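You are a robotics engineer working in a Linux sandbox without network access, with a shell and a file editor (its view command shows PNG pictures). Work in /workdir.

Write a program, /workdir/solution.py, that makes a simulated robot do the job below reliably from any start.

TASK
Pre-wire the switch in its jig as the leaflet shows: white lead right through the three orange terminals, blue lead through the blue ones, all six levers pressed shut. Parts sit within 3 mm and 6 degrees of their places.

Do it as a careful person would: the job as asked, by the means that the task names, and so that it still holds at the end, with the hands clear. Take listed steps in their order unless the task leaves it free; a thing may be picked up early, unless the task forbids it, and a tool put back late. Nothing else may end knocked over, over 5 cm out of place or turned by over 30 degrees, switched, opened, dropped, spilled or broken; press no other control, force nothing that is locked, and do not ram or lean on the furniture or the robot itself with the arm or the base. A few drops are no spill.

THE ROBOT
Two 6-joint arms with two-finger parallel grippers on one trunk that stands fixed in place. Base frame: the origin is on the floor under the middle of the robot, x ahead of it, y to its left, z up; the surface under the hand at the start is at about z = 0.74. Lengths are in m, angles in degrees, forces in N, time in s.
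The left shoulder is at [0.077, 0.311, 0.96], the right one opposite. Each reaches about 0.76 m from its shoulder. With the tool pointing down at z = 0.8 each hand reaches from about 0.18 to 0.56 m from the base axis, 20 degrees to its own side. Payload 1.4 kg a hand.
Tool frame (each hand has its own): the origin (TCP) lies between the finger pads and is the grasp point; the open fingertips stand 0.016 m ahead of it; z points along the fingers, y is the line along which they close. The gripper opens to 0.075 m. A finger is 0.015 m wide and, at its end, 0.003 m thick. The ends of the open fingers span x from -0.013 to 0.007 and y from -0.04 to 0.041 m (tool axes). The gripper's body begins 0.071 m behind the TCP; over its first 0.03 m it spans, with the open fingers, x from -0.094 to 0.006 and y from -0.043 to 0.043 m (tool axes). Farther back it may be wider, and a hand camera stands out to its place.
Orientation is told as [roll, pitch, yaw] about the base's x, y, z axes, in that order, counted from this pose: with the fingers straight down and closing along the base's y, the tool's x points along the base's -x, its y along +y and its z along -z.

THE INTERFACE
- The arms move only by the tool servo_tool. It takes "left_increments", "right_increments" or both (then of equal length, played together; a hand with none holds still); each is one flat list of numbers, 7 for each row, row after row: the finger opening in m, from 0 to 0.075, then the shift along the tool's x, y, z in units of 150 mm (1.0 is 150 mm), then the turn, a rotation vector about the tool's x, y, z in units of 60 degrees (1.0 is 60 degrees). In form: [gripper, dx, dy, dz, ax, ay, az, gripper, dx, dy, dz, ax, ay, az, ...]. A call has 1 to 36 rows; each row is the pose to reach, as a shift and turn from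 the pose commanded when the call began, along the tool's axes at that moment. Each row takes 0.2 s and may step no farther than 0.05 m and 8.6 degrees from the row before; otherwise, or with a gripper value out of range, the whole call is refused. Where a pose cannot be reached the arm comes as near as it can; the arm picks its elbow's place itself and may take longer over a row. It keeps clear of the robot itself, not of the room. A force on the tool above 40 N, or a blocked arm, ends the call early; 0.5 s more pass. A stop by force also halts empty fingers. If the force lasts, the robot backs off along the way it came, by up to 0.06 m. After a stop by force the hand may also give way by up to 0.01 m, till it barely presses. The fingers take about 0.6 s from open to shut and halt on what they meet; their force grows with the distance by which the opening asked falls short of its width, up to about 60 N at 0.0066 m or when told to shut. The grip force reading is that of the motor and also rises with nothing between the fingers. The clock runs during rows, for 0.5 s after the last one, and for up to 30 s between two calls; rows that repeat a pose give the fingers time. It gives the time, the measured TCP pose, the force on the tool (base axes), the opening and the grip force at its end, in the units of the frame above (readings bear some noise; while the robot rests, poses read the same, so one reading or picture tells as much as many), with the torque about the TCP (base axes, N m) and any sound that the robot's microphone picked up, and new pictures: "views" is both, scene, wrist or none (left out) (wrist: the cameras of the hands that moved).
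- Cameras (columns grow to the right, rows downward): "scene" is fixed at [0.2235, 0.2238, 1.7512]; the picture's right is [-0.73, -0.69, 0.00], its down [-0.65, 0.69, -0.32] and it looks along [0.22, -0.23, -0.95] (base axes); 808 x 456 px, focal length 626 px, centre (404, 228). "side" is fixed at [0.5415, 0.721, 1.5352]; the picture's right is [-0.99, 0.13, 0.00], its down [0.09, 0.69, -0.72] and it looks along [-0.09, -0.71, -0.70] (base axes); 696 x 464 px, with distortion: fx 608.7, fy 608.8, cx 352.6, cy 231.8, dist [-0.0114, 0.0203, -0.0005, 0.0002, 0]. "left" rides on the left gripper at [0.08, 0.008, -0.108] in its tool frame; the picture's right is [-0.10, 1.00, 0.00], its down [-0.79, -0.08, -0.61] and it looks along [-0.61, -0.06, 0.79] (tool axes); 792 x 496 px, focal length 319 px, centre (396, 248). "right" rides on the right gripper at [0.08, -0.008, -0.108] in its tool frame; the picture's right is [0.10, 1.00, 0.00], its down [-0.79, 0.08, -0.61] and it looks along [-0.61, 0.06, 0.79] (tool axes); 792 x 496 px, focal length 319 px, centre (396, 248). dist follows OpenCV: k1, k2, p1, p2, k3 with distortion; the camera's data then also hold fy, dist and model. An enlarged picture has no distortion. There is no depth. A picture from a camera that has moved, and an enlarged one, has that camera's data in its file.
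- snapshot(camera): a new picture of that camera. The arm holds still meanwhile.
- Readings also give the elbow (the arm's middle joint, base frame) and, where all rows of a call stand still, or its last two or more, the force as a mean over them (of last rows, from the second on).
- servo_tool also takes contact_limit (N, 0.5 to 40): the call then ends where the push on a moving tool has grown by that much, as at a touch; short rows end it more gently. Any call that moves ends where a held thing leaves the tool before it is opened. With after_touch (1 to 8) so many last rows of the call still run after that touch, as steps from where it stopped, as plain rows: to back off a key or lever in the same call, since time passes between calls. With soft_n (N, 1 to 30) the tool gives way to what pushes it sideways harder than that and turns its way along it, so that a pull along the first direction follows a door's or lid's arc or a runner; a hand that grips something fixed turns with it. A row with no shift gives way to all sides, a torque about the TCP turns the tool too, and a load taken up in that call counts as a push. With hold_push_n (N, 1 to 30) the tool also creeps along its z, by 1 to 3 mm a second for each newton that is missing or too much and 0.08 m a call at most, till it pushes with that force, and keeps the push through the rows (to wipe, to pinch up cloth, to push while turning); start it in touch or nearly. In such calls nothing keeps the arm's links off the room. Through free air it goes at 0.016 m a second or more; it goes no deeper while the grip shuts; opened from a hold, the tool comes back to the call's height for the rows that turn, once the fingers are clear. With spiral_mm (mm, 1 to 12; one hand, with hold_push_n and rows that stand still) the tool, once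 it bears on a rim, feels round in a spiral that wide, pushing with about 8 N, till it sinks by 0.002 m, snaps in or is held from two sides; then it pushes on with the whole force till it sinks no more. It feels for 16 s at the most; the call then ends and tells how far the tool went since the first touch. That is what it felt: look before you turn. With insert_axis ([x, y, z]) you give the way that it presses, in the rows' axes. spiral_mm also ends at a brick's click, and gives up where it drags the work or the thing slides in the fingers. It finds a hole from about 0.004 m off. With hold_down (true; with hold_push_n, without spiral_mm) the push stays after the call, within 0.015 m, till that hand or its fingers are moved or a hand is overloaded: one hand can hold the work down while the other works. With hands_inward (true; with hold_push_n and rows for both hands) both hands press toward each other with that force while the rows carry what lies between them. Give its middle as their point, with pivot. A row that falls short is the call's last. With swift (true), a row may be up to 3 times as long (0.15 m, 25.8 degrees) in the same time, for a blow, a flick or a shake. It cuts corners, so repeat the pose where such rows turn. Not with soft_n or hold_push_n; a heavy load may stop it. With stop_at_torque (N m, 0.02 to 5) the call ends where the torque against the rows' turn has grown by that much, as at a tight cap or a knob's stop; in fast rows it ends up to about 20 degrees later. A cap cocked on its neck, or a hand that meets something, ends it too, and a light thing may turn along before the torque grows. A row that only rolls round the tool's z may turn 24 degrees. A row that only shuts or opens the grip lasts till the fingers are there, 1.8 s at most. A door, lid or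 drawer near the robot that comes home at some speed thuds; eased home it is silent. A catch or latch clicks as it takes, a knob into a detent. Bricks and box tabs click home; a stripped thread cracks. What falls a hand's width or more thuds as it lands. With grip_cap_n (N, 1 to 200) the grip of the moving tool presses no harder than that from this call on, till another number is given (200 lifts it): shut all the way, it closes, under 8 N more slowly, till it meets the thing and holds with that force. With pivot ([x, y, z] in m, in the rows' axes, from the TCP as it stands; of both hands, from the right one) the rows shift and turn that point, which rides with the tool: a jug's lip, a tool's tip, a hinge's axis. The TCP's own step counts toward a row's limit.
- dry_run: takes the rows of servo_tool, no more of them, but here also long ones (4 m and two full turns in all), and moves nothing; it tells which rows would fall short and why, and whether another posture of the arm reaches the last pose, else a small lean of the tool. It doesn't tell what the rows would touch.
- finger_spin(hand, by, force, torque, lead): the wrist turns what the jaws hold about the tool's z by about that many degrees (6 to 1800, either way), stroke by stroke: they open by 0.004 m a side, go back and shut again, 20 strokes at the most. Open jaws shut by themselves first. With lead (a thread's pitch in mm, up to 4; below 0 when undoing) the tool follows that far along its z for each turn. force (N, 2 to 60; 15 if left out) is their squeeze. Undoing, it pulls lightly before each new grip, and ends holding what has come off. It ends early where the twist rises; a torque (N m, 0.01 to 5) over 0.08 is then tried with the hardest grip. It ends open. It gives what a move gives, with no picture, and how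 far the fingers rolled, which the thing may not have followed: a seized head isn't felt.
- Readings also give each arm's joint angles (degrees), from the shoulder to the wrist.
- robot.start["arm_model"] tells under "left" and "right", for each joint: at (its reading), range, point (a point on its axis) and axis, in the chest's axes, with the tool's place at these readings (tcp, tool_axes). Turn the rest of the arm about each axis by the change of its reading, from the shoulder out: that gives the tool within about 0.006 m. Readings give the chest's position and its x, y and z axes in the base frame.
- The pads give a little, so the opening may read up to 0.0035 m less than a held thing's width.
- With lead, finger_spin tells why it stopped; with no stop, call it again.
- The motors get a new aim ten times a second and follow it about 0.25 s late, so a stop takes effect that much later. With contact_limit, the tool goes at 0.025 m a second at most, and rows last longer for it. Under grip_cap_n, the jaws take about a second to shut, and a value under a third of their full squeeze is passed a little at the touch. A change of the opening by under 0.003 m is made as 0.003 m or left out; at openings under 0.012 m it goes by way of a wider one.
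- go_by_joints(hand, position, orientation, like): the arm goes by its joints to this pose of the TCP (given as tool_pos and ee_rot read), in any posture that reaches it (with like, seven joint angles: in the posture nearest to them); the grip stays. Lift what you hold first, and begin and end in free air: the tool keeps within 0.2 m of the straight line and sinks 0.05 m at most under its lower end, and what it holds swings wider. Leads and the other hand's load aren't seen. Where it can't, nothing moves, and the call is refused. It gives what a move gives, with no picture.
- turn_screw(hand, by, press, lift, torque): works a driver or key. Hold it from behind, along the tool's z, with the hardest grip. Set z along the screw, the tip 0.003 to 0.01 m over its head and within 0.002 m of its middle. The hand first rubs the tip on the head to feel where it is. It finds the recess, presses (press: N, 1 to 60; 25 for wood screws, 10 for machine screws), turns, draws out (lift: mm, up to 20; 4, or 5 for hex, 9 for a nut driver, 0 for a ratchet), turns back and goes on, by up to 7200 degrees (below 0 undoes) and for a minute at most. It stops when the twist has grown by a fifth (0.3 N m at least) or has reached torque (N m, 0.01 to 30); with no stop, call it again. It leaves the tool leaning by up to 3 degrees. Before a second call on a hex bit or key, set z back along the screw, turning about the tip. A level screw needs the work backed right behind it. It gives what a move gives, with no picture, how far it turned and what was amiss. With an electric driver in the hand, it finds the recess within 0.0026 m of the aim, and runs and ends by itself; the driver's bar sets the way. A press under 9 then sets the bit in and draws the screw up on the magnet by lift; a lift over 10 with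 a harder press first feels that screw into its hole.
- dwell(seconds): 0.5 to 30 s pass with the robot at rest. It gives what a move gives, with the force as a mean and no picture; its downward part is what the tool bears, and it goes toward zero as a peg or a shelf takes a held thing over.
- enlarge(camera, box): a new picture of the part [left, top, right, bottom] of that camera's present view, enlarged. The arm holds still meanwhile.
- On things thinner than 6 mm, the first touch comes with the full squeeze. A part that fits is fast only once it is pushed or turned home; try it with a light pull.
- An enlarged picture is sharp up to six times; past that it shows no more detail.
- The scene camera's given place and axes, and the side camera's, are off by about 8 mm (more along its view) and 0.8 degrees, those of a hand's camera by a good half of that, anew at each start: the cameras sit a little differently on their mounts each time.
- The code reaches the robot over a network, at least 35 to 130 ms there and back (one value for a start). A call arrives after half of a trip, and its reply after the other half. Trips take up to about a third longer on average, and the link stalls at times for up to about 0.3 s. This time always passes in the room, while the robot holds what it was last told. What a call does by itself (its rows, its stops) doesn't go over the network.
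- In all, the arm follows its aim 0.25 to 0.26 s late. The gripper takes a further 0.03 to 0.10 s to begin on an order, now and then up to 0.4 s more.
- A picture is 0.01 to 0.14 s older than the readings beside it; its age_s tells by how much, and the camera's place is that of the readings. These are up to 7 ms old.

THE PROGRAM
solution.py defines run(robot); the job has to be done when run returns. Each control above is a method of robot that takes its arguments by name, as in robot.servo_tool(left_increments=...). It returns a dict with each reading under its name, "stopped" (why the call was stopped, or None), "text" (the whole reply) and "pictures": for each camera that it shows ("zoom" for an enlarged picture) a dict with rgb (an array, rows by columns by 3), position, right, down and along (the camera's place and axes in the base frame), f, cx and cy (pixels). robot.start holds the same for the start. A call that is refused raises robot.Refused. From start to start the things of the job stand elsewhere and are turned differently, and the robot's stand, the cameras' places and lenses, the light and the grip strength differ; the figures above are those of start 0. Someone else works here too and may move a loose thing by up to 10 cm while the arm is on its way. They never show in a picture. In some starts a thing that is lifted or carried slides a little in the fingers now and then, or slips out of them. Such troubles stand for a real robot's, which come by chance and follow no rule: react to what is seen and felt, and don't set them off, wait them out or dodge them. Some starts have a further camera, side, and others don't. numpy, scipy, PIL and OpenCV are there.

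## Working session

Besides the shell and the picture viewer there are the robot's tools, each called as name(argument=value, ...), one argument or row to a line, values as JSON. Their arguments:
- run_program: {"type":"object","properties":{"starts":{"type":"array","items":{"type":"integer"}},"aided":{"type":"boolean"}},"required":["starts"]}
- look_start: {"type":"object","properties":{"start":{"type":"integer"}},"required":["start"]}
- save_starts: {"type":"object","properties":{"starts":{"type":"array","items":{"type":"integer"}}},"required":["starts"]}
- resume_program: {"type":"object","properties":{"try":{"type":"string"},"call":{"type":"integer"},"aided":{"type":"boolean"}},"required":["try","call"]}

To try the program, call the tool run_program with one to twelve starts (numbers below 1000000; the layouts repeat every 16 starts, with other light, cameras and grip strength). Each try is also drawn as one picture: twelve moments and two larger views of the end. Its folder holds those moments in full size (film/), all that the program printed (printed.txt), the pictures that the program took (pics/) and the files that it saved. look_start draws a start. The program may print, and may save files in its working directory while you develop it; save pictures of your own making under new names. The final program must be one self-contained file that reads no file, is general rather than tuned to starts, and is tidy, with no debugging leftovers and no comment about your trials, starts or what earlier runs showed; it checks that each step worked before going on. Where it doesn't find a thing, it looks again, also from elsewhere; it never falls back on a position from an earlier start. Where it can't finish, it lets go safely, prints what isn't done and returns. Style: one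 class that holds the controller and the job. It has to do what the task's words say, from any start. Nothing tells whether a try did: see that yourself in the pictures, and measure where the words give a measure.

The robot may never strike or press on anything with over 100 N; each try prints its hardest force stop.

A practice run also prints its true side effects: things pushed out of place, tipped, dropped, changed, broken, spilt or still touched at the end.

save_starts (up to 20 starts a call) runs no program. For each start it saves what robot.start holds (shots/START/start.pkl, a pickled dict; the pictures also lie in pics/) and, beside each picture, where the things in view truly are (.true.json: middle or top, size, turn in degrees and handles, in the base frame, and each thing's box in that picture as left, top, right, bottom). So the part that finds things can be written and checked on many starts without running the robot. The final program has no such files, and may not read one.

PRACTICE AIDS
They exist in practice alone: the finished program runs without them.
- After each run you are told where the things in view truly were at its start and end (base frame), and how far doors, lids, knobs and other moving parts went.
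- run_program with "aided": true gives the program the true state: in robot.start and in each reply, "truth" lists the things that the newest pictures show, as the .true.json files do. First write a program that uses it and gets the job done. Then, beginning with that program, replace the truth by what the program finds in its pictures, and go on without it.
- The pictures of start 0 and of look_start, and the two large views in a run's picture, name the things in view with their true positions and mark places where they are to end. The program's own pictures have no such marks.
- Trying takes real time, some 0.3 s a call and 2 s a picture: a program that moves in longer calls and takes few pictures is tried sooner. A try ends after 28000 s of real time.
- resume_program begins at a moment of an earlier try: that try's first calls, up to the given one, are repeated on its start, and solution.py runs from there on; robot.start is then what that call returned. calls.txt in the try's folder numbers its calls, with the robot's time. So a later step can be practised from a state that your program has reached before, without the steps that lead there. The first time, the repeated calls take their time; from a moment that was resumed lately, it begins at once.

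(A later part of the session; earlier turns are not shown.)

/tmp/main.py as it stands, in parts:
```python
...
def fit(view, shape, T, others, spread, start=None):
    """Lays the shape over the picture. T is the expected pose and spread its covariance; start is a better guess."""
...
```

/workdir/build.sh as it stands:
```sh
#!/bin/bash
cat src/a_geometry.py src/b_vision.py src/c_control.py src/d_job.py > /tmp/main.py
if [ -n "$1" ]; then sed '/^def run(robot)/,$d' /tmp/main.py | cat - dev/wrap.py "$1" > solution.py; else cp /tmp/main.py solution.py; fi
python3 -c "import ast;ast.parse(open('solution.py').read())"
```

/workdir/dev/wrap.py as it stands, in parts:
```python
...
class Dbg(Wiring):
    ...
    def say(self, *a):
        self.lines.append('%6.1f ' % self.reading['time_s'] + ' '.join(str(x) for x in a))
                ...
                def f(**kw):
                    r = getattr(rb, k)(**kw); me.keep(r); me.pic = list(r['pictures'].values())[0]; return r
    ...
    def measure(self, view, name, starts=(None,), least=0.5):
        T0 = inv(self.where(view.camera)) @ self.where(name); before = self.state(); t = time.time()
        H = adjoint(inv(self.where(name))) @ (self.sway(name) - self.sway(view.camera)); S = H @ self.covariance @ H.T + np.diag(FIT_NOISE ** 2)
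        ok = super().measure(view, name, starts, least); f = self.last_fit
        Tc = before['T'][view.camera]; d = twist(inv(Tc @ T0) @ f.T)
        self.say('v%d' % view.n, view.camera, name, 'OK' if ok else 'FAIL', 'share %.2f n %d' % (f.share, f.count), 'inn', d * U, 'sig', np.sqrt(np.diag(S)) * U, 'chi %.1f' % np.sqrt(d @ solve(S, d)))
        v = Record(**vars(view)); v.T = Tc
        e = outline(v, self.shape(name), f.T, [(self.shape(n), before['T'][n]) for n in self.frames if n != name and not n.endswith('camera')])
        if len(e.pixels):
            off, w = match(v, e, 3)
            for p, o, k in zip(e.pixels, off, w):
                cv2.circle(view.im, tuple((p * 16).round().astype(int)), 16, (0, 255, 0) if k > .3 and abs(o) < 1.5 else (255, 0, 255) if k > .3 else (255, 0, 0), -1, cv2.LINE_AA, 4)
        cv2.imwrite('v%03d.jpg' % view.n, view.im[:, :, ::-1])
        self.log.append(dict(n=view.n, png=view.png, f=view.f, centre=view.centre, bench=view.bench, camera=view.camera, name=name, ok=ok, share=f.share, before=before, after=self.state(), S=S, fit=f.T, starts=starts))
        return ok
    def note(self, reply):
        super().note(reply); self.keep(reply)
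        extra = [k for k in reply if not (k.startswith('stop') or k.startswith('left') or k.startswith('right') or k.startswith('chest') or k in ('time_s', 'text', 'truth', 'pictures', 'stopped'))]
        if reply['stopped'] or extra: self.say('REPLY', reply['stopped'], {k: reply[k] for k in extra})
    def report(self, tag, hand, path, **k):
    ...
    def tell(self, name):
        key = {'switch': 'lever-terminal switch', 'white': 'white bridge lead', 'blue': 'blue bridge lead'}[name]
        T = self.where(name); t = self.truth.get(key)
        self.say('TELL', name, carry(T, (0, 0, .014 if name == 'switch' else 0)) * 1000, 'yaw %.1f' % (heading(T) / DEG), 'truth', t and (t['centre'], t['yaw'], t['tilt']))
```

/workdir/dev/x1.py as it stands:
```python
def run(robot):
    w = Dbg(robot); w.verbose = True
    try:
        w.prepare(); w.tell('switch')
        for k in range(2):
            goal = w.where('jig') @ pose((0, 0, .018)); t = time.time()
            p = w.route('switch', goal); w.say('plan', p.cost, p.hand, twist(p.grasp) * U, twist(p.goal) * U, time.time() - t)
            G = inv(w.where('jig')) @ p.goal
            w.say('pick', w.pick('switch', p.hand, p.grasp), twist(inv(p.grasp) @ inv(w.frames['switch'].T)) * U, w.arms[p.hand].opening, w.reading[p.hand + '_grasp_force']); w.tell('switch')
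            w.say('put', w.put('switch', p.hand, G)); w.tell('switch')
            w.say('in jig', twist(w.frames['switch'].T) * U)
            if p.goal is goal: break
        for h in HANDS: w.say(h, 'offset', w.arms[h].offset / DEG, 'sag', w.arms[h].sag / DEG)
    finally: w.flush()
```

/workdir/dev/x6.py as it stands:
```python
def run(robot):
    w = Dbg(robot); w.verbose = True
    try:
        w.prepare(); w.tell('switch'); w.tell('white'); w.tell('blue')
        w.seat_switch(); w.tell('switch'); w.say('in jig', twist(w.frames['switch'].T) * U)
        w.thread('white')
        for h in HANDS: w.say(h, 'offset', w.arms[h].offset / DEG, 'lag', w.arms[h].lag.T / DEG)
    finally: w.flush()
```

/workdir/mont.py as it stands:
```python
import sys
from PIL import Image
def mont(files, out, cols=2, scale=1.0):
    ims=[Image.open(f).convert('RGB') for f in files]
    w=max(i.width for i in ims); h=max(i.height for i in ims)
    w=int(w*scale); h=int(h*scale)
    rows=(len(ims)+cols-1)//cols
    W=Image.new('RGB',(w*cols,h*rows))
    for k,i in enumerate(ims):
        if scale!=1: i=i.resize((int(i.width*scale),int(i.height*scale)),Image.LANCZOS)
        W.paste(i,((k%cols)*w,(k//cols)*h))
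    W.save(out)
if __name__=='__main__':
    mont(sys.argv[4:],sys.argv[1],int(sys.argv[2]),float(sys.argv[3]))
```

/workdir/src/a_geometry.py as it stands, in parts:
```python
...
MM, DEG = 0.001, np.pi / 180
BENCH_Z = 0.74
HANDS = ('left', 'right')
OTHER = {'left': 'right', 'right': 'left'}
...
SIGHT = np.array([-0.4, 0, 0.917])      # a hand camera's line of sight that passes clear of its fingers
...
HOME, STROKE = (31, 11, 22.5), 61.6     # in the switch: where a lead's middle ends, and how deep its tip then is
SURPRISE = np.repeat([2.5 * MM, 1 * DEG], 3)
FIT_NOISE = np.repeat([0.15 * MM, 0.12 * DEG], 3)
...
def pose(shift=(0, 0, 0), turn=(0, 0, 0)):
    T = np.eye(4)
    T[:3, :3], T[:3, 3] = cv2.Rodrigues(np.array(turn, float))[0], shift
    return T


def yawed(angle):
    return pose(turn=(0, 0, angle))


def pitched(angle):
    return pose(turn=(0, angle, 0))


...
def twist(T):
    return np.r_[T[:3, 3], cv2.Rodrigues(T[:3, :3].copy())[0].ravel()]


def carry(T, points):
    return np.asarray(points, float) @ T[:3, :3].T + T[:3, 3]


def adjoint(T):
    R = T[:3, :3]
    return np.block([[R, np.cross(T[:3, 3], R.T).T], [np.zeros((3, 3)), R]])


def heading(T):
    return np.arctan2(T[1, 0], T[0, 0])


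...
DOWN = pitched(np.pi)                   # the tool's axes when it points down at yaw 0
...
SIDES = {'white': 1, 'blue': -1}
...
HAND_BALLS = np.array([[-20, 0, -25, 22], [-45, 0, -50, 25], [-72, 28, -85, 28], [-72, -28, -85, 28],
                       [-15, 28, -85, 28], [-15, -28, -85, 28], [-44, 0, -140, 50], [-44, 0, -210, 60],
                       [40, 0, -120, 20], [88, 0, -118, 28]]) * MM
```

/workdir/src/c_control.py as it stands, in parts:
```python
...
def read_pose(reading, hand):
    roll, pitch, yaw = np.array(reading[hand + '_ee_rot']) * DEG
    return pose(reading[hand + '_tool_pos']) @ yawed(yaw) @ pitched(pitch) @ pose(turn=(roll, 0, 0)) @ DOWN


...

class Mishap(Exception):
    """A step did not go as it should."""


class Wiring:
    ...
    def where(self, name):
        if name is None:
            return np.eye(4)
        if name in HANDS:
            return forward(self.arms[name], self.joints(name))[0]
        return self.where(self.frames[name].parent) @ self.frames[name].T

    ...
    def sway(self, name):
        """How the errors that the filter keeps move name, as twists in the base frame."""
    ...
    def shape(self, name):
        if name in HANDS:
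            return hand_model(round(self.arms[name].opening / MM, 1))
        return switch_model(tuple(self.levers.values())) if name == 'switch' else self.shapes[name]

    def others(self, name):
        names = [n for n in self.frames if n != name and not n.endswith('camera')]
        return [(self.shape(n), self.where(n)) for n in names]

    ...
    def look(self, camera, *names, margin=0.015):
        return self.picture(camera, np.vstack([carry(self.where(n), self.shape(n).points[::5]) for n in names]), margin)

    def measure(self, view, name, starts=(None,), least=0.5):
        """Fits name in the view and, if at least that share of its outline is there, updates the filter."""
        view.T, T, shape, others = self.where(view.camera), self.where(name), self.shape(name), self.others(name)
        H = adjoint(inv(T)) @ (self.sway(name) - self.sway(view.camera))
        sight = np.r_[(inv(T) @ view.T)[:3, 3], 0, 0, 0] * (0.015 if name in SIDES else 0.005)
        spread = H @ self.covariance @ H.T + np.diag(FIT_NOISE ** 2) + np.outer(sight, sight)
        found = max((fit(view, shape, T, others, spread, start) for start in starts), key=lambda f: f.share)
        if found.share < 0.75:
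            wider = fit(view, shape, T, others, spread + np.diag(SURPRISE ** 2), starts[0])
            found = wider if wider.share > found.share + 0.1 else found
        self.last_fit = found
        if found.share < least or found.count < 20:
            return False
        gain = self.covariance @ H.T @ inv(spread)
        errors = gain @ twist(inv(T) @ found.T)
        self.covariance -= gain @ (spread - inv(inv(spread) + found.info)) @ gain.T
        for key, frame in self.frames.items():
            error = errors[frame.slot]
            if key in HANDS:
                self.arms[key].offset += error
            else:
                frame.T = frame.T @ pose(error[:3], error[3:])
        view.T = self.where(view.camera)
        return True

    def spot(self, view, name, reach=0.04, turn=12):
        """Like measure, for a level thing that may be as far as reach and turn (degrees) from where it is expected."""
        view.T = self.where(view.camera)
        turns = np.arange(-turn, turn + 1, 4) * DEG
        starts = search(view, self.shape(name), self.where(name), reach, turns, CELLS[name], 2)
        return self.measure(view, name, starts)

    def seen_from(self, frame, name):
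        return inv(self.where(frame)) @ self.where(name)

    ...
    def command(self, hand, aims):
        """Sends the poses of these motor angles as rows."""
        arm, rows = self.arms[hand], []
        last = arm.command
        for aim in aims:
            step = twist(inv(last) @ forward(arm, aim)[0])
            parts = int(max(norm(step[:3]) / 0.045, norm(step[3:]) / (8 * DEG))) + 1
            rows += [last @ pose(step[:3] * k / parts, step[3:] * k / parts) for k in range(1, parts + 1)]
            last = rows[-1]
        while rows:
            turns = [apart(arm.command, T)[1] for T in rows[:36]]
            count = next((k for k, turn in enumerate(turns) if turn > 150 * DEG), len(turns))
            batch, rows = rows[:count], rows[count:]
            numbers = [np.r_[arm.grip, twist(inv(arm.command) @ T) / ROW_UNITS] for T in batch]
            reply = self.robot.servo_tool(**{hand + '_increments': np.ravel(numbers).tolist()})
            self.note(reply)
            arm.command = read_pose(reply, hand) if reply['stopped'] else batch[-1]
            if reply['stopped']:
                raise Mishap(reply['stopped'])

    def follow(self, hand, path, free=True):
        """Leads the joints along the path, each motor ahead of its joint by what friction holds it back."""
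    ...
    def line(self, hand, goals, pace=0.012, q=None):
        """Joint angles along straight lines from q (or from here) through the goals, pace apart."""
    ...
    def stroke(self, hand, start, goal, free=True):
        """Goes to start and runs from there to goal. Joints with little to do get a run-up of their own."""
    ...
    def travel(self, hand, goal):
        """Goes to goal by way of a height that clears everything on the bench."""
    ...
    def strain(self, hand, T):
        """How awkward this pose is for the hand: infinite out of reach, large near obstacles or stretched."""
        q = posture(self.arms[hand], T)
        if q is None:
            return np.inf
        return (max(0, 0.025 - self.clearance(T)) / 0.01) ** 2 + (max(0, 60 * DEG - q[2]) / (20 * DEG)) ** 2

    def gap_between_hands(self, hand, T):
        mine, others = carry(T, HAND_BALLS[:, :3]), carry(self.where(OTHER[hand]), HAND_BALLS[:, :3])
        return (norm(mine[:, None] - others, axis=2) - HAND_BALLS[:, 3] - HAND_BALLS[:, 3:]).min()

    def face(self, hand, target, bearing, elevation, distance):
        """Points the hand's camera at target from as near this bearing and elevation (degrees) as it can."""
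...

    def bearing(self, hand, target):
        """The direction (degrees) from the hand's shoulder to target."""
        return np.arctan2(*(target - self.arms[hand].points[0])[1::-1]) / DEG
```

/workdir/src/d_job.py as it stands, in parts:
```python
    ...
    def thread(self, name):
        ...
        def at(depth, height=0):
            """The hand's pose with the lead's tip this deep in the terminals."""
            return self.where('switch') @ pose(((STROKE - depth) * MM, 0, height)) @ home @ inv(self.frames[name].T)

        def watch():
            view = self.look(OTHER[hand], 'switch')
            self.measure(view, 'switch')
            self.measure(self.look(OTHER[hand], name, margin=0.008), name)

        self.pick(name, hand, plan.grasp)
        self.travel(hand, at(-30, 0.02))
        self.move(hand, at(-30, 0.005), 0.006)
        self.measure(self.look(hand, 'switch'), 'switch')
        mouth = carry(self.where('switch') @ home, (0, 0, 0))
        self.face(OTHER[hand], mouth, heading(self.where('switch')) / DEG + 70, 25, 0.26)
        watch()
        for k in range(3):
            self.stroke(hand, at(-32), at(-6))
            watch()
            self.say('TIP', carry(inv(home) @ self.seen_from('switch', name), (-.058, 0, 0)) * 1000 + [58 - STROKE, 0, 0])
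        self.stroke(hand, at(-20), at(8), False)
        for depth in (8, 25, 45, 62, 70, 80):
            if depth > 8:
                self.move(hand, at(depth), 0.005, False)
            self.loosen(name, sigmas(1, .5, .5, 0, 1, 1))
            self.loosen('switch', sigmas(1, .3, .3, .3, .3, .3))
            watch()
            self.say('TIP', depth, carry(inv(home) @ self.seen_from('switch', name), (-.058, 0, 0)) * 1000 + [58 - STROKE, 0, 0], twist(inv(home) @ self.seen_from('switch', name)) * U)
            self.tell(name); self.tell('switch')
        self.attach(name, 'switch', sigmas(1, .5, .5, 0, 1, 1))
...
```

```bash
cd /workdir; grep -v follow runs/016_start0/dbg.txt | head -12 | cut -c1-190;  awk '/in jig/{f=1} f' runs/016_start0/dbg.txt | cut -c1-190
```

```text
   3.1 v1 left camera left OK share 1.00 n 212 inn [-2.65 -1.81  7.1  -0.17  0.21 -0.04] sig [4.06 4.09 4.03 0.37 0.37 0.37] chi 2.1
   7.3 v2 right camera right OK share 1.00 n 210 inn [ 4.46 -3.06 -4.89  0.08 -0.    0.06] sig [4.06 4.09 4.03 0.37 0.37 0.37] chi 1.8
   7.3 v4 scene camera jig OK share 0.93 n 489 inn [  5.68   6.83 -20.34   0.08   0.1   -1.18] sig [34.36 34.25 12.47  0.83  0.83 10.03] chi 1.8
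   7.3 v5 scene camera rack OK share 0.97 n 394 inn [ 2.69  2.04 -4.28 -0.2  -0.21  2.57] sig [31.95 32.3   5.    0.5   0.48 10.03] chi 1.2
   7.3 v5 scene camera white OK share 0.98 n 210 inn [ 0.4   0.58 -3.24  0.    0.06 -1.52] sig [31.49 31.65  3.63  0.33  0.78 10.03] chi 0.9
   7.3 v5 scene camera blue OK share 0.97 n 242 inn [-2.05 -0.98  2.75 -0.   -0.06 -1.54] sig [31.31 31.48  3.55  0.33  0.78 10.03] chi 0.8
   7.3 v6 scene camera switch OK share 0.90 n 412 inn [ 1.08  0.82  5.27 -0.09  0.53  0.95] sig [31.28 31.23  3.9   0.39  0.38 10.03] chi 2.1
  16.5 v7 left camera jig OK share 0.97 n 501 inn [-12.63 -16.    -7.34  -4.32   0.61   0.62] sig [22.24 22.22 19.94  3.14  2.55  2.96] chi 2.1
  26.2 v8 right camera jig OK share 0.96 n 479 inn [-25.15  -2.46  13.74   3.3    3.37  -1.95] sig [22.69 21.78 22.08  3.02  2.7   2.96] chi 3.6
  30.8 TELL switch [526.05 199.95 754.07] yaw 152.0 truth ([0.519, 0.211, 0.754], 152.0, 0)
  30.8 TELL white [ 457.21 -151.55  764.98] yaw -90.4 truth ([0.452, -0.14, 0.765], -90.0, 0)
  30.8 TELL blue [ 413.08 -150.76  765.01] yaw -90.5 truth ([0.408, -0.14, 0.765], -90.0, 0)
  68.5 in jig [-0.33 -0.31 19.92 -0.02 -0.08 -0.04]
  74.3   follow left 21 to [242. 450. 946.] err [-0.66 -0.24  3.29] dq [ 0.05 -1.17  0.29 -0.1   0.13  0.  ] F [-0.8, 0.3, 0.8] w 75.0 
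  80.7   follow right 17 to [ 455.49 -183.2   866.93] err [-2.3  -1.59 -0.9 ] dq [-0.15 -0.09  0.38  0.1  -0.11  0.5 ] F [-0.8, 0.0, 0.1] w 24.1 
  80.7 v15 right camera white OK share 0.95 n 187 inn [ -0.07 -11.49  -3.81  -0.73   0.11   0.78] sig [3.4  4.18 2.73 0.6  0.84 2.06] chi 2.8
  83.2   follow right 5 to [ 451.69 -180.42  816.86] err [-1.56 -0.94 -0.89] dq [-0.08  0.18 -0.06  0.41 -0.1  -0.08] F [0.3, -0.8, -0.5] w 24.1 
  83.2 v16 right camera white OK share 0.91 n 183 inn [-1.48 -1.   -2.04  0.01  0.32 -0.1 ] sig [1.19 0.97 1.97 0.55 0.73 0.24] chi 1.8
  86.1   follow right 7 to [ 452.29 -179.63  776.7 ] err [ 1.01 -0.24  0.14] dq [ 0.01  0.09 -0.17 -0.02  0.24  0.08] F [-0.5, 0.0, 1.0] w 24.1 
  89.5   follow right 4 to [ 450.99 -180.18  816.78] err [-1.47 -1.44 -3.  ] dq [-0.11  0.08  0.62 -0.48 -0.   -0.11] F [-0.4, -0.3, 0.0] w 2.0 
  89.5 v17 right camera white OK share 0.80 n 114 inn [ 0.2  -0.05 -0.3  -0.   -0.66  0.06] sig [2.05 0.55 2.09 0.22 2.01 0.74] chi 0.4
  93.3   follow right 11 to [ 488.09 -112.72  814.14] err [-0.65 -0.92  0.46] dq [-0.27 -0.23  0.18  0.2  -0.67 -0.57] F [0.3, 0.2, -1.2] w 2.0 
  95.1   follow right 3 to [ 488.07 -112.74  799.14] err [-0.24 -0.66  0.15] dq [-0.11 -0.16  0.24 -0.12 -0.15  0.01] F [-1.1, -1.5, 1.0] w 2.0 
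  95.1 v18 right camera switch FAIL share 0.00 n 0 inn [ 0.02 -0.   -0.03 -0.   -0.   -0.  ] sig [2.38 2.7  2.87 0.59 0.49 0.52] chi 0.0
 100.6   follow left 20 to [409.1   60.69 861.18] err [-1.33 -0.76 -2.13] dq [-0.    0.36 -0.18  0.31 -0.57 -0.32] F [-0.1, -0.2, -1.5] w 75.0 
 100.6 v19 left camera switch OK share 0.61 n 202 inn [-0.09 -1.26 -2.37 -0.07  0.04  0.08] sig [3.25 3.35 3.66 0.55 0.46 0.5 ] chi 1.0
 100.6 v20 left camera white OK share 0.83 n 161 inn [-2.24  0.49  1.04  0.17 -0.36  0.24] sig [2.69 2.43 2.88 0.6  0.99 0.53] chi 1.1
 102.5   follow right 1 to [ 487.86 -113.78  793.14] err [-0.03  0.4   0.46] dq [ 0.05  0.02 -0.16  0.17  0.02  0.03] F [0.9, 0.1, 0.7] w 2.0 
 105.0   follow right 6 to [489.41 -89.78 793.77] err [0.4  0.4  2.53] dq [-0.04 -0.15 -0.37  0.44 -0.12  0.23] F [0.3, 0.0, 0.6] w 2.0 
 105.0 v21 left camera switch OK share 0.65 n 233 inn [-0.    0.62 -0.41  0.13 -0.04  0.05] sig [0.74 0.95 0.85 0.26 0.21 0.26] chi 1.0
 105.0 v22 left camera white OK share 0.78 n 149 inn [ 0.27  0.82 -0.08  0.08  0.12  0.2 ] sig [1.94 1.68 1.4  0.53 0.42 0.47] chi 0.8
 105.0 TIP [5.23 1.23 3.19]
 107.3   follow right 3 to [ 488.13 -114.16  793.19] err [-1.47 -1.24 -3.7 ] dq [-0.07  0.23  0.47 -0.4  -0.06  0.02] F [-0.8, -0.3, -0.9] w 2.0 
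 109.8   follow right 6 to [489.67 -90.16 793.81] err [0.67 1.08 0.85] dq [ 0.09  0.09 -0.36  0.18  0.06  0.03] F [-0.2, -0.7, 0.8] w 2.0 
 109.8 v23 left camera switch OK share 0.67 n 241 inn [ 0.17  0.33 -0.31  0.08 -0.02  0.  ] sig [0.39 0.62 0.48 0.2  0.17 0.2 ] chi 0.8
 109.8 v24 left camera white OK share 0.75 n 148 inn [ 0.65  0.53 -0.69 -0.    0.1   0.13] sig [1.98 1.7  1.5  0.53 0.39 0.44] chi 0.8
 109.8 TIP [4.73 0.42 0.81]
 112.1   follow right 3 to [ 488.32 -114.2   793.21] err [-1.61 -1.8  -4.61] dq [-0.03  0.33  0.54 -0.5   0.2   0.18] F [0.9, -0.2, -0.9] w 2.0 
 114.6   follow right 6 to [489.86 -90.2  793.82] err [-1.05 -1.22  0.88] dq [-0.02 -0.61  0.96 -0.51  0.07 -0.21] F [-1.2, -0.5, -0.7] w 2.0 
 114.6 v25 left camera switch OK share 0.62 n 226 inn [ 0.41  0.16  0.19  0.09 -0.07 -0.03] sig [0.88 0.95 0.98 0.22 0.18 0.21] chi 0.6
 114.6 v26 left camera white OK share 0.79 n 161 inn [ 1.04  1.16 -0.36  0.06  0.13 -0.05] sig [2.   1.72 1.53 0.53 0.38 0.43] chi 1.0
 114.6 TIP [ 7.37 -0.62  1.44]
 116.8   follow right 2 to [ 488.67 -102.3   793.24] err [-1.28 -1.63 -3.  ] dq [-0.15  0.    0.69 -0.55 -0.16  0.03] F [-0.1, -0.3, 0.4] w 2.0 
 119.4   follow right 6 to [490.28 -76.25 793.83] err [0.58 1.21 0.26] dq [ 0.06  0.25 -0.55  0.29 -0.04  0.09] F [1.0, 0.3, 0.1] w 2.0 
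 119.4 v27 left camera switch OK share 0.65 n 235 inn [ 0.04  0.19 -0.2   0.18 -0.08  0.06] sig [1.06 0.59 0.5  0.35 0.34 0.35] chi 0.7
 119.4 v28 left camera white OK share 0.71 n 123 inn [ 0.21 -0.33 -0.02 -0.04  0.27  0.08] sig [2.26 1.84 1.63 0.53 1.07 1.08] chi 0.4
 119.4 TIP 8 [-8.86  0.31  0.42] [52.73  0.3   0.05 -0.2   0.37 -0.01]
 119.4 TELL white [493.49 -43.76 782.13] yaw -91.1 truth ([0.491, -0.037, 0.779], -91.0, 11)
 119.4 TELL switch [483.88  40.14 773.12] yaw -91.1 truth ([0.476, 0.051, 0.772], -90.0, 0)
 121.4   follow right 4 to [490.76 -58.85 793.98] err [  0.53 -12.27   0.76] dq [-0.93 -0.73  1.38  0.15  0.75 -0.67] F [-2.3, -2.9, 0.5] w 2.0 
 121.4 v29 left camera switch OK share 0.66 n 239 inn [-0.15  0.14 -0.22  0.13 -0.05  0.15] sig [1.06 0.58 0.5  0.37 0.36 0.38] chi 0.7
 121.4 v30 left camera white OK share 0.73 n 117 inn [ 0.17  0.58  1.14  0.09 -0.    0.11] sig [2.15 1.74 1.57 0.52 1.16 1.19] chi 1.4
 121.4 TIP 25 [-11.82   1.74  -0.37] [49.77  1.55  0.87 -0.25 -1.22 -0.19]
 121.4 TELL white [494.56 -40.77 783.16] yaw -91.4 truth ([0.493, -0.035, 0.78], -91.0, 11)
 121.4 TELL switch [483.68  40.15 773.04] yaw -91.0 truth ([0.475, 0.051, 0.772], -90.0, 0)
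 122.7   follow right 7 to [490.89 -38.44 793.55] err [  0.43 -32.9    2.16] dq [-2.8  -4.4   8.15 -3.14  0.61 -2.42] F [-2.4, -2.9, 0.3] w 2.0 
 122.7 v31 left camera switch OK share 0.69 n 234 inn [-0.07 -0.17  0.11  0.11  0.01  0.25] sig [1.2  0.8  0.8  0.38 0.36 0.39] chi 0.8
 122.7 v32 left camera white OK share 0.77 n 125 inn [ 0.43  0.21 -0.12  0.01  0.18  0.19] sig [2.14 1.75 1.58 0.52 1.19 1.23] chi 0.3
 122.7 TIP 45 [-11.58   1.53  -0.12] [50.01  1.23  1.12 -0.24 -1.22 -0.29]
 122.7 TELL white [494.48 -40.95 783.37] yaw -91.3 truth ([0.493, -0.035, 0.78], -91.0, 11)
 122.7 TELL switch [483.65  40.16 773.05] yaw -90.8 truth ([0.475, 0.051, 0.772], -90.0, 0)
 125.0   follow right 11 to [491.26 -21.21 793.53] err [ -3.5  -53.46  -5.46] dq [-4.38 -7.69 16.39 -7.36  0.43 -3.81] F [-1.7, -2.2, -0.2] w 2.0 
 125.0 v33 left camera switch OK share 0.70 n 250 inn [ 0.24  0.11 -0.04  0.08  0.01  0.01] sig [1.06 0.59 0.51 0.37 0.36 0.39] chi 0.3
 125.0 v34 left camera white OK share 0.83 n 141 inn [ 1.56  1.67 -0.42  0.08  0.79 -0.44] sig [2.07 1.74 1.57 0.52 1.19 1.23] chi 1.5
 125.0 TIP 62 [-7.6  -2.16 -7.01] [53.98 -2.94 -5.84 -0.86 -1.15 -0.78]
 125.0 TELL white [491.51 -45.21 775.83] yaw -91.8 truth ([0.488, -0.038, 0.773], -91.0, 10)
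 125.0 TELL switch [483.58  39.88 773.1 ] yaw -90.8 truth ([0.475, 0.051, 0.772], -90.0, 0)
 128.0   follow right 13 to [491.23 -12.95 793.75] err [-12.74 -90.69 -15.81] dq [ -6.87 -10.52  24.99  -9.45   1.77  -5.07] F [-2.0, -3.0, 0.2] w 2.2 
 128.0 v35 left camera switch OK share 0.67 n 240 inn [ 0.92 -0.22  0.08  0.09 -0.06 -0.06] sig [1.2  0.8  0.8  0.38 0.36 0.39] chi 0.9
 128.0 v36 left camera white FAIL share 0.17 n 27 inn [-0.1   2.47  2.91  0.02  0.72 -0.75] sig [2.1  1.74 1.68 0.52 1.21 1.25] chi 3.8
 128.0 TIP 70 [ 21.65 -13.59 -22.37] [ 82.98 -14.42 -16.83  -3.35  -5.45  -0.98]
 128.0 TELL white [481.7  -74.83 763.16] yaw -92.6 truth ([0.48, -0.069, 0.765], -91.0, 5)
 128.0 TELL switch [483.5   39.19 773.1 ] yaw -90.8 truth ([0.475, 0.05, 0.772], -90.0, 0)
 132.6   follow right 21 to [491.24  -3.62 793.75] err [ -19.12 -124.58  -18.94] dq [ -9.07 -13.99  33.5  -11.75   3.81  -6.59] F [-1.8, -5.5, 2.7] w 2.2 
 132.6 v37 left camera switch OK share 0.67 n 242 inn [-0.15 -0.13 -0.09  0.03 -0.    0.02] sig [1.06 0.6  0.51 0.37 0.36 0.38] chi 0.4
 132.6 v38 left camera white FAIL share 0.08 n 12 inn [ 0.16  0.14 -0.36 -0.01  0.06  0.12] sig [2.34 1.88 1.88 0.53 1.57 1.6 ] chi 0.2
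 132.6 TIP 80 [ 47.86 -20.43 -29.76] [108.73 -21.2  -20.64  -4.6   -9.01  -1.13]
 132.6 TELL white [ 475.36 -100.39  758.24] yaw -93.2 truth ([0.474, -0.095, 0.762], -92.0, 5)
 132.6 TELL switch [483.43  39.32 773.03] yaw -90.8 truth ([0.475, 0.05, 0.772], -90.0, 0)
 134.9   follow right 1 to [ 472.12 -128.21  774.81] err [ -1.9  -45.95 -11.61] dq [ -6.17  -7.35  16.08 -13.33  -3.48  -6.36] F [0.9, 12.7, 5.2] w 2.4 
 138.6   follow right 4 to [ 464.66 -185.92  803.61] err [  5.6  -12.39 -34.06] dq [ -5.71  -1.81  10.29 -14.39 -10.79  -8.63] F [4.6, 18.2, -7.3] w 14.1 
 138.6 v39 left camera switch OK share 0.68 n 244 inn [ 0.16 -0.12  0.03  0.03  0.05  0.01] sig [0.67 0.75 0.74 0.24 0.2  0.25] chi 0.5
 138.6 v40 left camera white FAIL share 0.15 n 28 inn [-0.3  -1.   -0.67 -0.05  0.18 -0.19] sig [2.56 1.96 1.96 0.53 1.86 1.89] chi 0.8
 138.6 TELL white [ 475.35 -100.39  758.24] yaw -93.2 truth ([0.482, -0.128, 0.742], -92.0, 101)
 138.6 TELL switch [483.41  39.31 773.03] yaw -90.8 truth ([0.475, 0.05, 0.772], -90.0, 0)
 138.6 left offset [ 1.95 -1.    0.76 -3.67  1.42 -1.01] lag [[ 0.01 -0.39  0.1  -0.21  0.   -0.07]
 [ 0.54  1.53  0.78  0.55  0.67  0.61]]
 138.6 right offset [-2.4   2.06 -3.03  4.28  0.55 -2.57] lag [[-0.01  0.94 -2.    2.5   0.01  2.5 ]
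 [ 0.52  0.71  2.5   2.5   0.68  2.5 ]]
```

```bash
cd /workdir && sed -n 55,75p runs/016_start0/calls.txt | cut -c1-330; python3 mont.py /tmp/m.png 3 0.65 runs/016_start0/v0{17,18,21,22,30,34}.jpg
```

```text
55 105.1 s enlarge
56 105.4 s enlarge
57 107.3 s servo_tool
58 109.8 s servo_tool
59 109.9 s enlarge
60 110.2 s enlarge
61 112.1 s servo_tool
62 114.6 s servo_tool
63 114.7 s enlarge
64 115.0 s enlarge
65 116.8 s servo_tool
66 119.4 s servo_tool
67 119.5 s enlarge
68 119.8 s enlarge
69 121.4 s servo_tool
70 121.5 s enlarge
71 121.8 s enlarge
72 122.7 s servo_tool
73 122.9 s enlarge
74 123.1 s enlarge
75 125.0 s servo_tool
```

View /tmp/m.png

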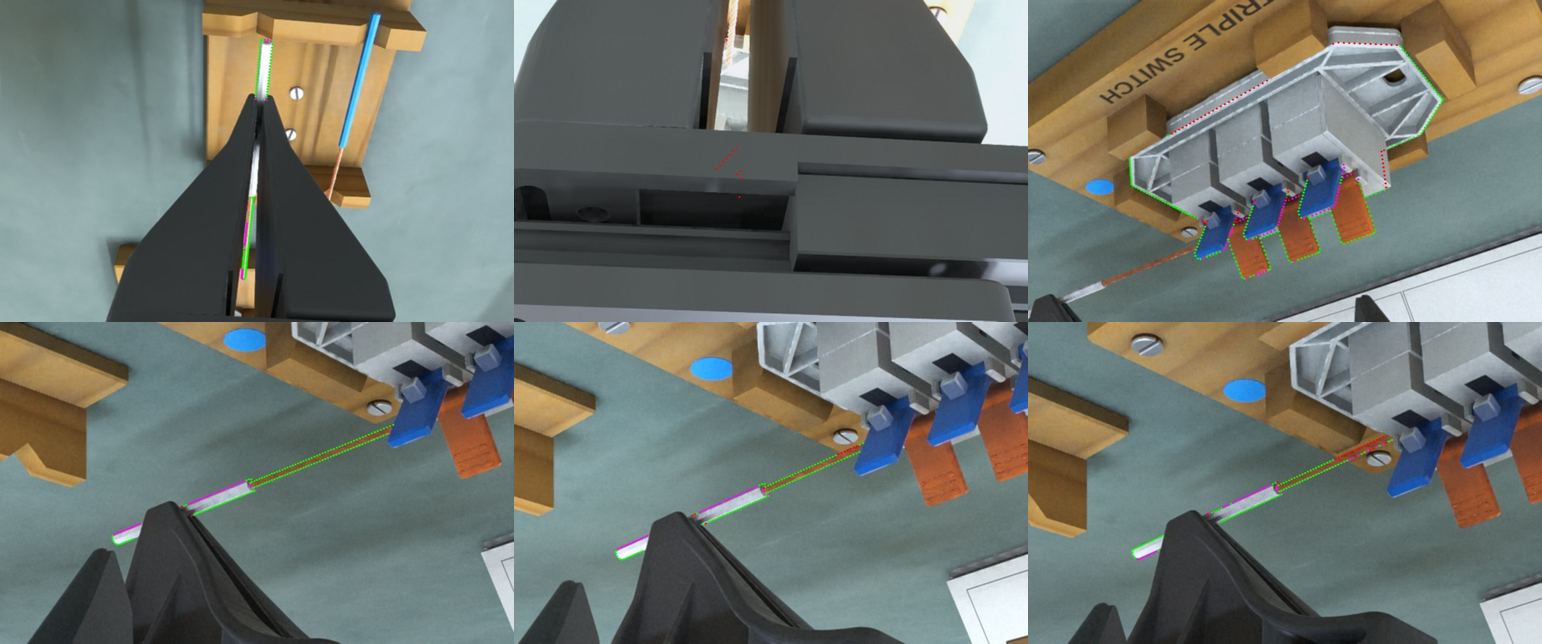

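```bash
cd /workdir && cat > solution.py <<'EOF'
def run(robot):
    rows=[]
    for k in range(1,6): rows+=[0,-k*.005/.15,0,0,0,0,0]
    r=robot.dry_run(right_increments=rows); print(r['text'])
    r=robot.servo_tool(right_increments=rows); print(r['text'])
    r=robot.servo_tool(right_increments=rows); print(r['text'])
EOF
```

```text
(no output)
```

resume_program(
  try="016_start0",
  call=68,
  aided=true,
)

```text
start 0: the program ran to its end; ended at 123 s after 3 calls; force stops 0; side effects: bridge white is still touched; picture: runs/017_start0/film.png
truly, at the start (base frame, m): lever-terminal switch middle [0.519, 0.211, 0.754], turned 152.0 degrees; white bridge lead middle [0.452, -0.14, 0.765], turned -90.0 degrees; blue bridge lead middle [0.408, -0.14, 0.765], turned -90.0 degrees; grey bell push module middle [0.42, 0.44, 0.757], turned -90.0 degrees; white socket module middle [0.42, 0.385, 0.757], turned -90.0 degrees; cream switch module middle [0.42, 0.33, 0.757], turned -90.0 degrees; red pigtail middle [0.511, 0.434, 0.788], turned -90.0 degrees; brown pigtail middle [0.511, 0.402, 0.788], turned -90.0 degrees; white pigtail middle [0.512, 0.368, 0.788], turned -90.0 degrees; blue pigtail middle [0.547, 0.434, 0.788], turned -90.0 degrees; green pigtail middle [0.547, 0.4, 0.788], turned -90.0 degrees; black pigtail middle [0.548, 0.368, 0.788], turned -90.0 degrees; yellow pigtail middle [0.548, 0.336, 0.788], turned -90.0 degrees; first blue terminal lever middle [0.506, 0.229, 0.776], turned to 60.0 degrees (shut 0.0, open 60.0); first orange terminal lever middle [0.498, 0.212, 0.776], turned to 60.0 degrees (shut 0.0, open 60.0); white face plate middle [0.44, 0.755, 0.757], turned -90.0 degrees
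truly, at the end (base frame, m): lever-terminal switch middle [0.475, 0.051, 0.772], turned -90.0 degrees; white bridge lead middle [0.496, -0.018, 0.788], turned -90.0 degrees; blue bridge lead middle [0.408, -0.14, 0.765], turned -90.0 degrees; first orange terminal lever middle [0.485, 0.031, 0.794], turned to 60.0 degrees (shut 0.0, open 60.0); first blue terminal lever middle [0.466, 0.031, 0.794], turned to 60.0 degrees (shut 0.0, open 60.0); third blue terminal lever middle [0.466, 0.07, 0.794], turned to 60.0 degrees (shut 0.0, open 60.0); second blue terminal lever middle [0.466, 0.051, 0.794], turned to 60.0 degrees (shut 0.0, open 60.0); second orange terminal lever middle [0.485, 0.051, 0.794], turned to 60.0 degrees (shut 0.0, open 60.0); third orange terminal lever middle [0.485, 0.07, 0.794], turned to 60.0 degrees (shut 0.0, open 60.0); cream switch module middle [0.42, 0.33, 0.757], turned -90.0 degrees; yellow pigtail middle [0.548, 0.336, 0.788], turned -90.0 degrees; triple switch leaflet middle [0.769, 0.116, 0.873], turned -85.0 degrees; white pigtail middle [0.512, 0.368, 0.788], turned -90.0 degrees; white socket module middle [0.42, 0.385, 0.757], turned -90.0 degrees; black pigtail middle [0.548, 0.368, 0.788], turned -90.0 degrees; brown pigtail middle [0.511, 0.402, 0.788], turned -90.0 degrees
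truly, parts that move: first blue terminal lever turns from 0 (shut) to 60 (open) degrees: 60 at the start, 60 to 60 on the way, 60 at the end; first orange terminal lever turns from 0 (shut) to 60 (open) degrees: 60 at the start, 60 to 60 on the way, 60 at the end; second orange terminal lever turns from 0 (shut) to 60 (open) degrees: 60 at the start, 60 to 60 on the way, 60 at the end; third orange terminal lever turns from 0 (shut) to 60 (open) degrees: 60 at the start, 60 to 60 on the way, 60 at the end; second blue terminal lever turns from 0 (shut) to 60 (open) degrees: 60 at the start, 60 to 60 on the way, 60 at the end; third blue terminal lever turns from 0 (shut) to 60 (open) degrees: 60 at the start, 60 to 60 on the way, 60 at the end
every row is in reach
time_s: 121.6
left_tool_pos: [0.4066, 0.0723, 0.8518]
left_ee_rot: [-2.7, -36.8, -33.2]
left_contact_force: [0.7, 0.2, -0.9]
left_wrist_torque: [0.02, 0.03, -0.04]
left_gripper_width: 0.075
left_grasp_force: 0.1
left_joint angles: [32.1, 17.1, 0.0, 120.9, 5.2, 86.6, -0.9]
left_elbow: [0.1429, 0.248, 1.212]
right_tool_pos: [0.4887, -0.0324, 0.8074]
right_ee_rot: [-13.3, -4.3, 89.0]
right_contact_force: [-2.5, -1.7, -1.3]
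right_wrist_torque: [-0.01, 0.02, 0.02]
right_gripper_width: 0.002
right_grasp_force: 60.0
right_joint angles: [37.5, 54.1, 0.0, 65.9, 46.8, 94.9, -51.6]
right_elbow: [0.246, -0.1583, 1.115]
right joints allow a turn about the tool's z of: [170.0, 0.0]
chest position: [-0.0, 0.0, 0.9602]
chest axes: [[1.0, 0.0, 0.0], [0.0, 1.0, 0.0], [0.0, 0.0, 1.0]]
time_s: 122.4
left_tool_pos: [0.4067, 0.0722, 0.8519]
left_ee_rot: [-2.7, -36.8, -33.2]
left_contact_force: [0.5, 0.1, -0.6]
left_wrist_torque: [-0.02, 0.03, 0.01]
left_gripper_width: 0.075
left_grasp_force: 0.1
left_joint angles: [32.1, 17.1, 0.0, 120.9, 5.2, 86.6, -0.9]
left_elbow: [0.1429, 0.248, 1.212]
right_tool_pos: [0.4883, -0.0327, 0.8075]
right_ee_rot: [-13.2, -4.2, 88.9]
right_contact_force: [-2.8, -2.0, -0.5]
right_wrist_torque: [0.02, 0.01, 0.05]
right_gripper_width: 0.002
right_grasp_force: 60.1
right_joint angles: [37.5, 54.1, 0.0, 65.9, 47.0, 95.0, -51.5]
right_elbow: [0.246, -0.1583, 1.115]
right hand out of reach, approached as far as the arm can: row 1 (row 1: the arm would meet the other arm; short by 0.005 m and 0.0 degrees)
right joints allow a turn about the tool's z of: [170.0, 0.0]
chest position: [-0.0, 0.0, 0.9602]
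chest axes: [[1.0, 0.0, 0.0], [0.0, 1.0, 0.0], [0.0, 0.0, 1.0]]
```

```bash
cd /workdir && python3 - <<'EOF'
p='src/c_control.py'; s=open(p).read()
a=s.index("    def measure("); b=s.index("    def spot(")
s=s[:a]+'''    def doubt(self, camera, name):
        """How the filter's errors show in a camera's fit of name, and the covariance of that fit's error."""
        H = adjoint(inv(self.where(name))) @ (self.sway(name) - self.sway(camera))
        sight = np.r_[self.seen_from(name, camera)[:3, 3], 0, 0, 0] * (0.04 if name in SIDES else 0.006)
        return H, H @ self.covariance @ H.T + np.diag(FIT_NOISE ** 2) + np.outer(sight, sight)

    def measure(self, view, name, starts=(None,), least=0.5):
        """Fits name in the view and, if at least that share of its outline is there, updates the filter."""
        view.T, T, shape, others = self.where(view.camera), self.where(name), self.shape(name), self.others(name)
        spread = self.doubt(view.camera, name)[1]
        found = max((fit(view, shape, T, others, spread, start) for start in starts), key=lambda f: f.share)
        if found.share < 0.75:
            wider = fit(view, shape, T, others, spread + np.diag(SURPRISE ** 2), starts[0])
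            found = wider if wider.share > found.share + 0.1 else found
        self.last_fit = found
        if found.share < least or found.count < 20:
            return False
        seen, total = inv(view.T) @ found.T, np.zeros(len(self.covariance))
        for _ in range(3):
            H, spread = self.doubt(view.camera, name)
            gain = self.covariance @ H.T @ inv(spread)
            errors = gain @ (twist(self.seen_from(name, view.camera) @ seen) + H @ total) - total
            total += errors
            for key, frame in self.frames.items():
                if key in HANDS:
                    self.arms[key].offset += errors[frame.slot]
                else:
                    frame.T = frame.T @ pose(*errors[frame.slot].reshape(2, 3))
        self.covariance -= gain @ (spread - inv(inv(spread) + found.info)) @ gain.T
        view.T = self.where(view.camera)
        return True

'''+s[b:]
s=s.replace("""            arm.command = read_pose(reply, hand) if reply['stopped'] else batch[-1]
            if reply['stopped']:
                raise Mishap(reply['stopped'])
""","""            arm.command = batch[-1]
            if reply['stopped'] or 'out of reach' in reply['text']:
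                arm.command = read_pose(reply, hand)
                raise Mishap(reply['stopped'] or f'the {hand} hand fell short of its path')
""")
a=s.index("    def gap_between_hands("); b=s.index("    def bearing(")
s=s[:a]+'''    def face(self, hand, target, bearing, elevation, distance, avoid=()):
        """Points the hand's camera at target from as near this bearing and elevation (degrees) as it can.

        It keeps away from the other hand, and from the poses in avoid that this will take.
        """
        options, avoid = [], [self.where(OTHER[hand]), *avoid]
        for turn, rise, more in product((0, 15, -15, 30, -30, 50, -50), (0, 10, -10, 20), (0, 0.04, 0.08, 0.12)):
            eye = self.frames[hand + ' camera'].T[:3, 3] + SIGHT * (distance + more)
            T = pose(target) @ yawed((bearing + turn) * DEG) @ pitched((elevation + rise - 66) * DEG) @ DOWN @ pose(-eye)
            options.append((abs(turn) / 20 + abs(rise) / 10 + more / 0.08, T))
        best = (np.inf, None)
        for cost, T in sorted(options, key=lambda option: option[0]):
            if cost < best[0] and T[2, 3] > BENCH_Z + 0.085 and min(gap_between_hands(T, P) for P in avoid) > 0.06:
                best = min(best, (cost + self.strain(hand, T), T), key=lambda option: option[0])
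        if best[0] < 10:
            self.travel(hand, best[1])
        return best[0] < 10

'''+s[b:]
s=s.replace('''class Mishap(''','''def gap_between_hands(A, B):
    distances = norm(carry(A, HAND_BALLS[:, :3])[:, None] - carry(B, HAND_BALLS[:, :3]), axis=2)
    return (distances - HAND_BALLS[:, 3] - HAND_BALLS[:, 3:]).min()


class Mishap(''')
open(p,'w').write(s)
p='src/a_geometry.py'; s=open(p).read()
s=s.replace("61.6","54.4")
open(p,'w').write(s)
p='src/d_job.py'; s=open(p).read()
a=s.index("        self.travel(hand, at(-30, 0.02))"); b=s.index("        for k in range(3):")
s=s[:a]+'''        self.travel(hand, at(STROKE, 0.05))
        view = self.look(hand, 'jig', name)
        for thing in ('jig', 'switch', name):
            self.measure(view, thing)
        self.follow(hand, self.line(hand, [at(-30, 0.03), at(-30, 0.005)]), False)
        mouth = carry(self.where('switch') @ home, (0, 0, 0))
        self.face(OTHER[hand], mouth, heading(self.where('switch')) / DEG + 80, 25, 0.3, [at(STROKE + 20)])
        watch()
'''+s[b:]
s=s.replace("for depth in (8, 25, 45, 62, 70, 80):","for depth in (8, 25, 45, 55, 65, 75):").replace("for k in range(3):\n            self.stroke(hand, at(-32), at(-6))","for k in range(2):\n            self.stroke(hand, at(-32), at(-5))")
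open(p,'w').write(s)
p='dev/wrap.py'; s=open(p).read()
s=s.replace("H = adjoint(inv(self.where(name))) @ (self.sway(name) - self.sway(view.camera)); S = H @ self.covariance @ H.T + np.diag(FIT_NOISE ** 2)","S = self.doubt(view.camera, name)[1]")
s=s.replace("        if reply['stopped'] or extra: self.say('REPLY', reply['stopped'], {k: reply[k] for k in extra})","""        odd = [l for l in reply['text'].split('\\n') if not (l.startswith(('left_', 'right_', 'chest', 'time_s', 'stops so')) or 'joints allow' in l)]
        if odd: self.say('REPLY', odd)""")
s=s.replace("""'truth', t and (t['centre'], t['yaw'], t['tilt']))""","""'truth', t and (t['centre'], t['yaw'], t['tilt']), *self.rel(name, key))
    def rel(self, name, key):
        if name == 'switch' or key not in self.truth: return ()
        s = self.truth['lever-terminal switch']; S = pose(s['centre']) @ yawed(s['yaw'] * DEG) @ pose((0, 0, -.014))
        return 'in switch: est', self.seen_from('switch', name)[:3, 3] * 1000, 'true', carry(inv(S), self.truth[key]['centre']) * 1000""")
open(p,'w').write(s)
EOF
./build.sh dev/x6.py
```

```text
(no output)
```

run_program(
  starts=[0],
  aided=true,
)

```text
start 0: the program crashed; ended at 126 s after 71 calls; force stops 0; side effects: bridge white is still touched; picture: runs/018_start0/film.png
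truly, at the start (base frame, m): lever-terminal switch middle [0.519, 0.211, 0.754], turned 152.0 degrees; white bridge lead middle [0.452, -0.14, 0.765], turned -90.0 degrees; blue bridge lead middle [0.408, -0.14, 0.765], turned -90.0 degrees; grey bell push module middle [0.42, 0.44, 0.757], turned -90.0 degrees; white socket module middle [0.42, 0.385, 0.757], turned -90.0 degrees; cream switch module middle [0.42, 0.33, 0.757], turned -90.0 degrees; red pigtail middle [0.511, 0.434, 0.788], turned -90.0 degrees; brown pigtail middle [0.511, 0.402, 0.788], turned -90.0 degrees; white pigtail middle [0.512, 0.368, 0.788], turned -90.0 degrees; blue pigtail middle [0.547, 0.434, 0.788], turned -90.0 degrees; green pigtail middle [0.547, 0.4, 0.788], turned -90.0 degrees; black pigtail middle [0.548, 0.368, 0.788], turned -90.0 degrees; yellow pigtail middle [0.548, 0.336, 0.788], turned -90.0 degrees; first blue terminal lever middle [0.506, 0.229, 0.776], turned to 60.0 degrees (shut 0.0, open 60.0); first orange terminal lever middle [0.498, 0.212, 0.776], turned to 60.0 degrees (shut 0.0, open 60.0); white face plate middle [0.44, 0.755, 0.757], turned -90.0 degrees
truly, at the end (base frame, m): lever-terminal switch middle [0.475, 0.051, 0.772], turned -90.0 degrees; white bridge lead middle [0.491, -0.034, 0.785], turned -93.0 degrees; blue bridge lead middle [0.408, -0.14, 0.765], turned -90.0 degrees; first orange terminal lever middle [0.485, 0.031, 0.794], turned to 60.0 degrees (shut 0.0, open 60.0); first blue terminal lever middle [0.466, 0.031, 0.794], turned to 60.0 degrees (shut 0.0, open 60.0); second orange terminal lever middle [0.485, 0.051, 0.794], turned to 60.0 degrees (shut 0.0, open 60.0); second blue terminal lever middle [0.466, 0.051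, 0.794], turned to 60.0 degrees (shut 0.0, open 60.0); third orange terminal lever middle [0.485, 0.07, 0.794], turned to 60.0 degrees (shut 0.0, open 60.0); third blue terminal lever middle [0.466, 0.07, 0.794], turned to 60.0 degrees (shut 0.0, open 60.0); triple switch leaflet middle [0.769, 0.116, 0.873], turned -85.0 degrees; cream switch module middle [0.42, 0.33, 0.757], turned -90.0 degrees; yellow pigtail middle [0.548, 0.336, 0.788], turned -90.0 degrees; white socket module middle [0.42, 0.385, 0.757], turned -90.0 degrees; white pigtail middle [0.512, 0.368, 0.788], turned -90.0 degrees; black pigtail middle [0.548, 0.368, 0.788], turned -90.0 degrees; brown pigtail middle [0.511, 0.402, 0.788], turned -90.0 degrees
truly, parts that move: first blue terminal lever turns from 0 (shut) to 60 (open) degrees: 60 at the start, 60 to 60 on the way, 60 at the end; first orange terminal lever turns from 0 (shut) to 60 (open) degrees: 60 at the start, 60 to 60 on the way, 60 at the end; second orange terminal lever turns from 0 (shut) to 60 (open) degrees: 60 at the start, 60 to 60 on the way, 60 at the end; third orange terminal lever turns from 0 (shut) to 60 (open) degrees: 60 at the start, 60 to 60 on the way, 60 at the end; second blue terminal lever turns from 0 (shut) to 60 (open) degrees: 60 at the start, 60 to 60 on the way, 60 at the end; third blue terminal lever turns from 0 (shut) to 60 (open) degrees: 60 at the start, 60 to 60 on the way, 60 at the end
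Traceback (most recent call last):
  File "solution.py", line 999, in run
    w.thread('white')
    ~~~~~~~~^^^^^^^^^
  File "solution.py", line 919, in thread
    self.move(hand, at(depth), 0.005, False)
    ~~~~~~~~~^^^^^^^^^^^^^^^^^^^^^^^^^^^^^^^
  File "solution.py", line 624, in move
    self.follow(hand, self.line(hand, [goal], pace), free)
    ~~~~~~~~~~~^^^^^^^^^^^^^^^^^^^^^^^^^^^^^^^^^^^^^^^^^^^
  File "solution.py", line 985, in follow
    r = super().follow(hand, path, *a, **options); self.report('follow', hand, path, **options); return r
  File "solution.py", line 601, in follow
    self.command(hand, [*ahead, ahead[-1], ahead[-1], aims[-1]])
    ~~~~~~~~~~~~^^^^^^^^^^^^^^^^^^^^^^^^^^^^^^^^^^^^^^^^^^^^^^^^
  File "solution.py", line 592, in command
    raise Mishap(reply['stopped'] or f'the {hand} hand fell short of its path')
<run_path>.Mishap: the right hand fell short of its path
```

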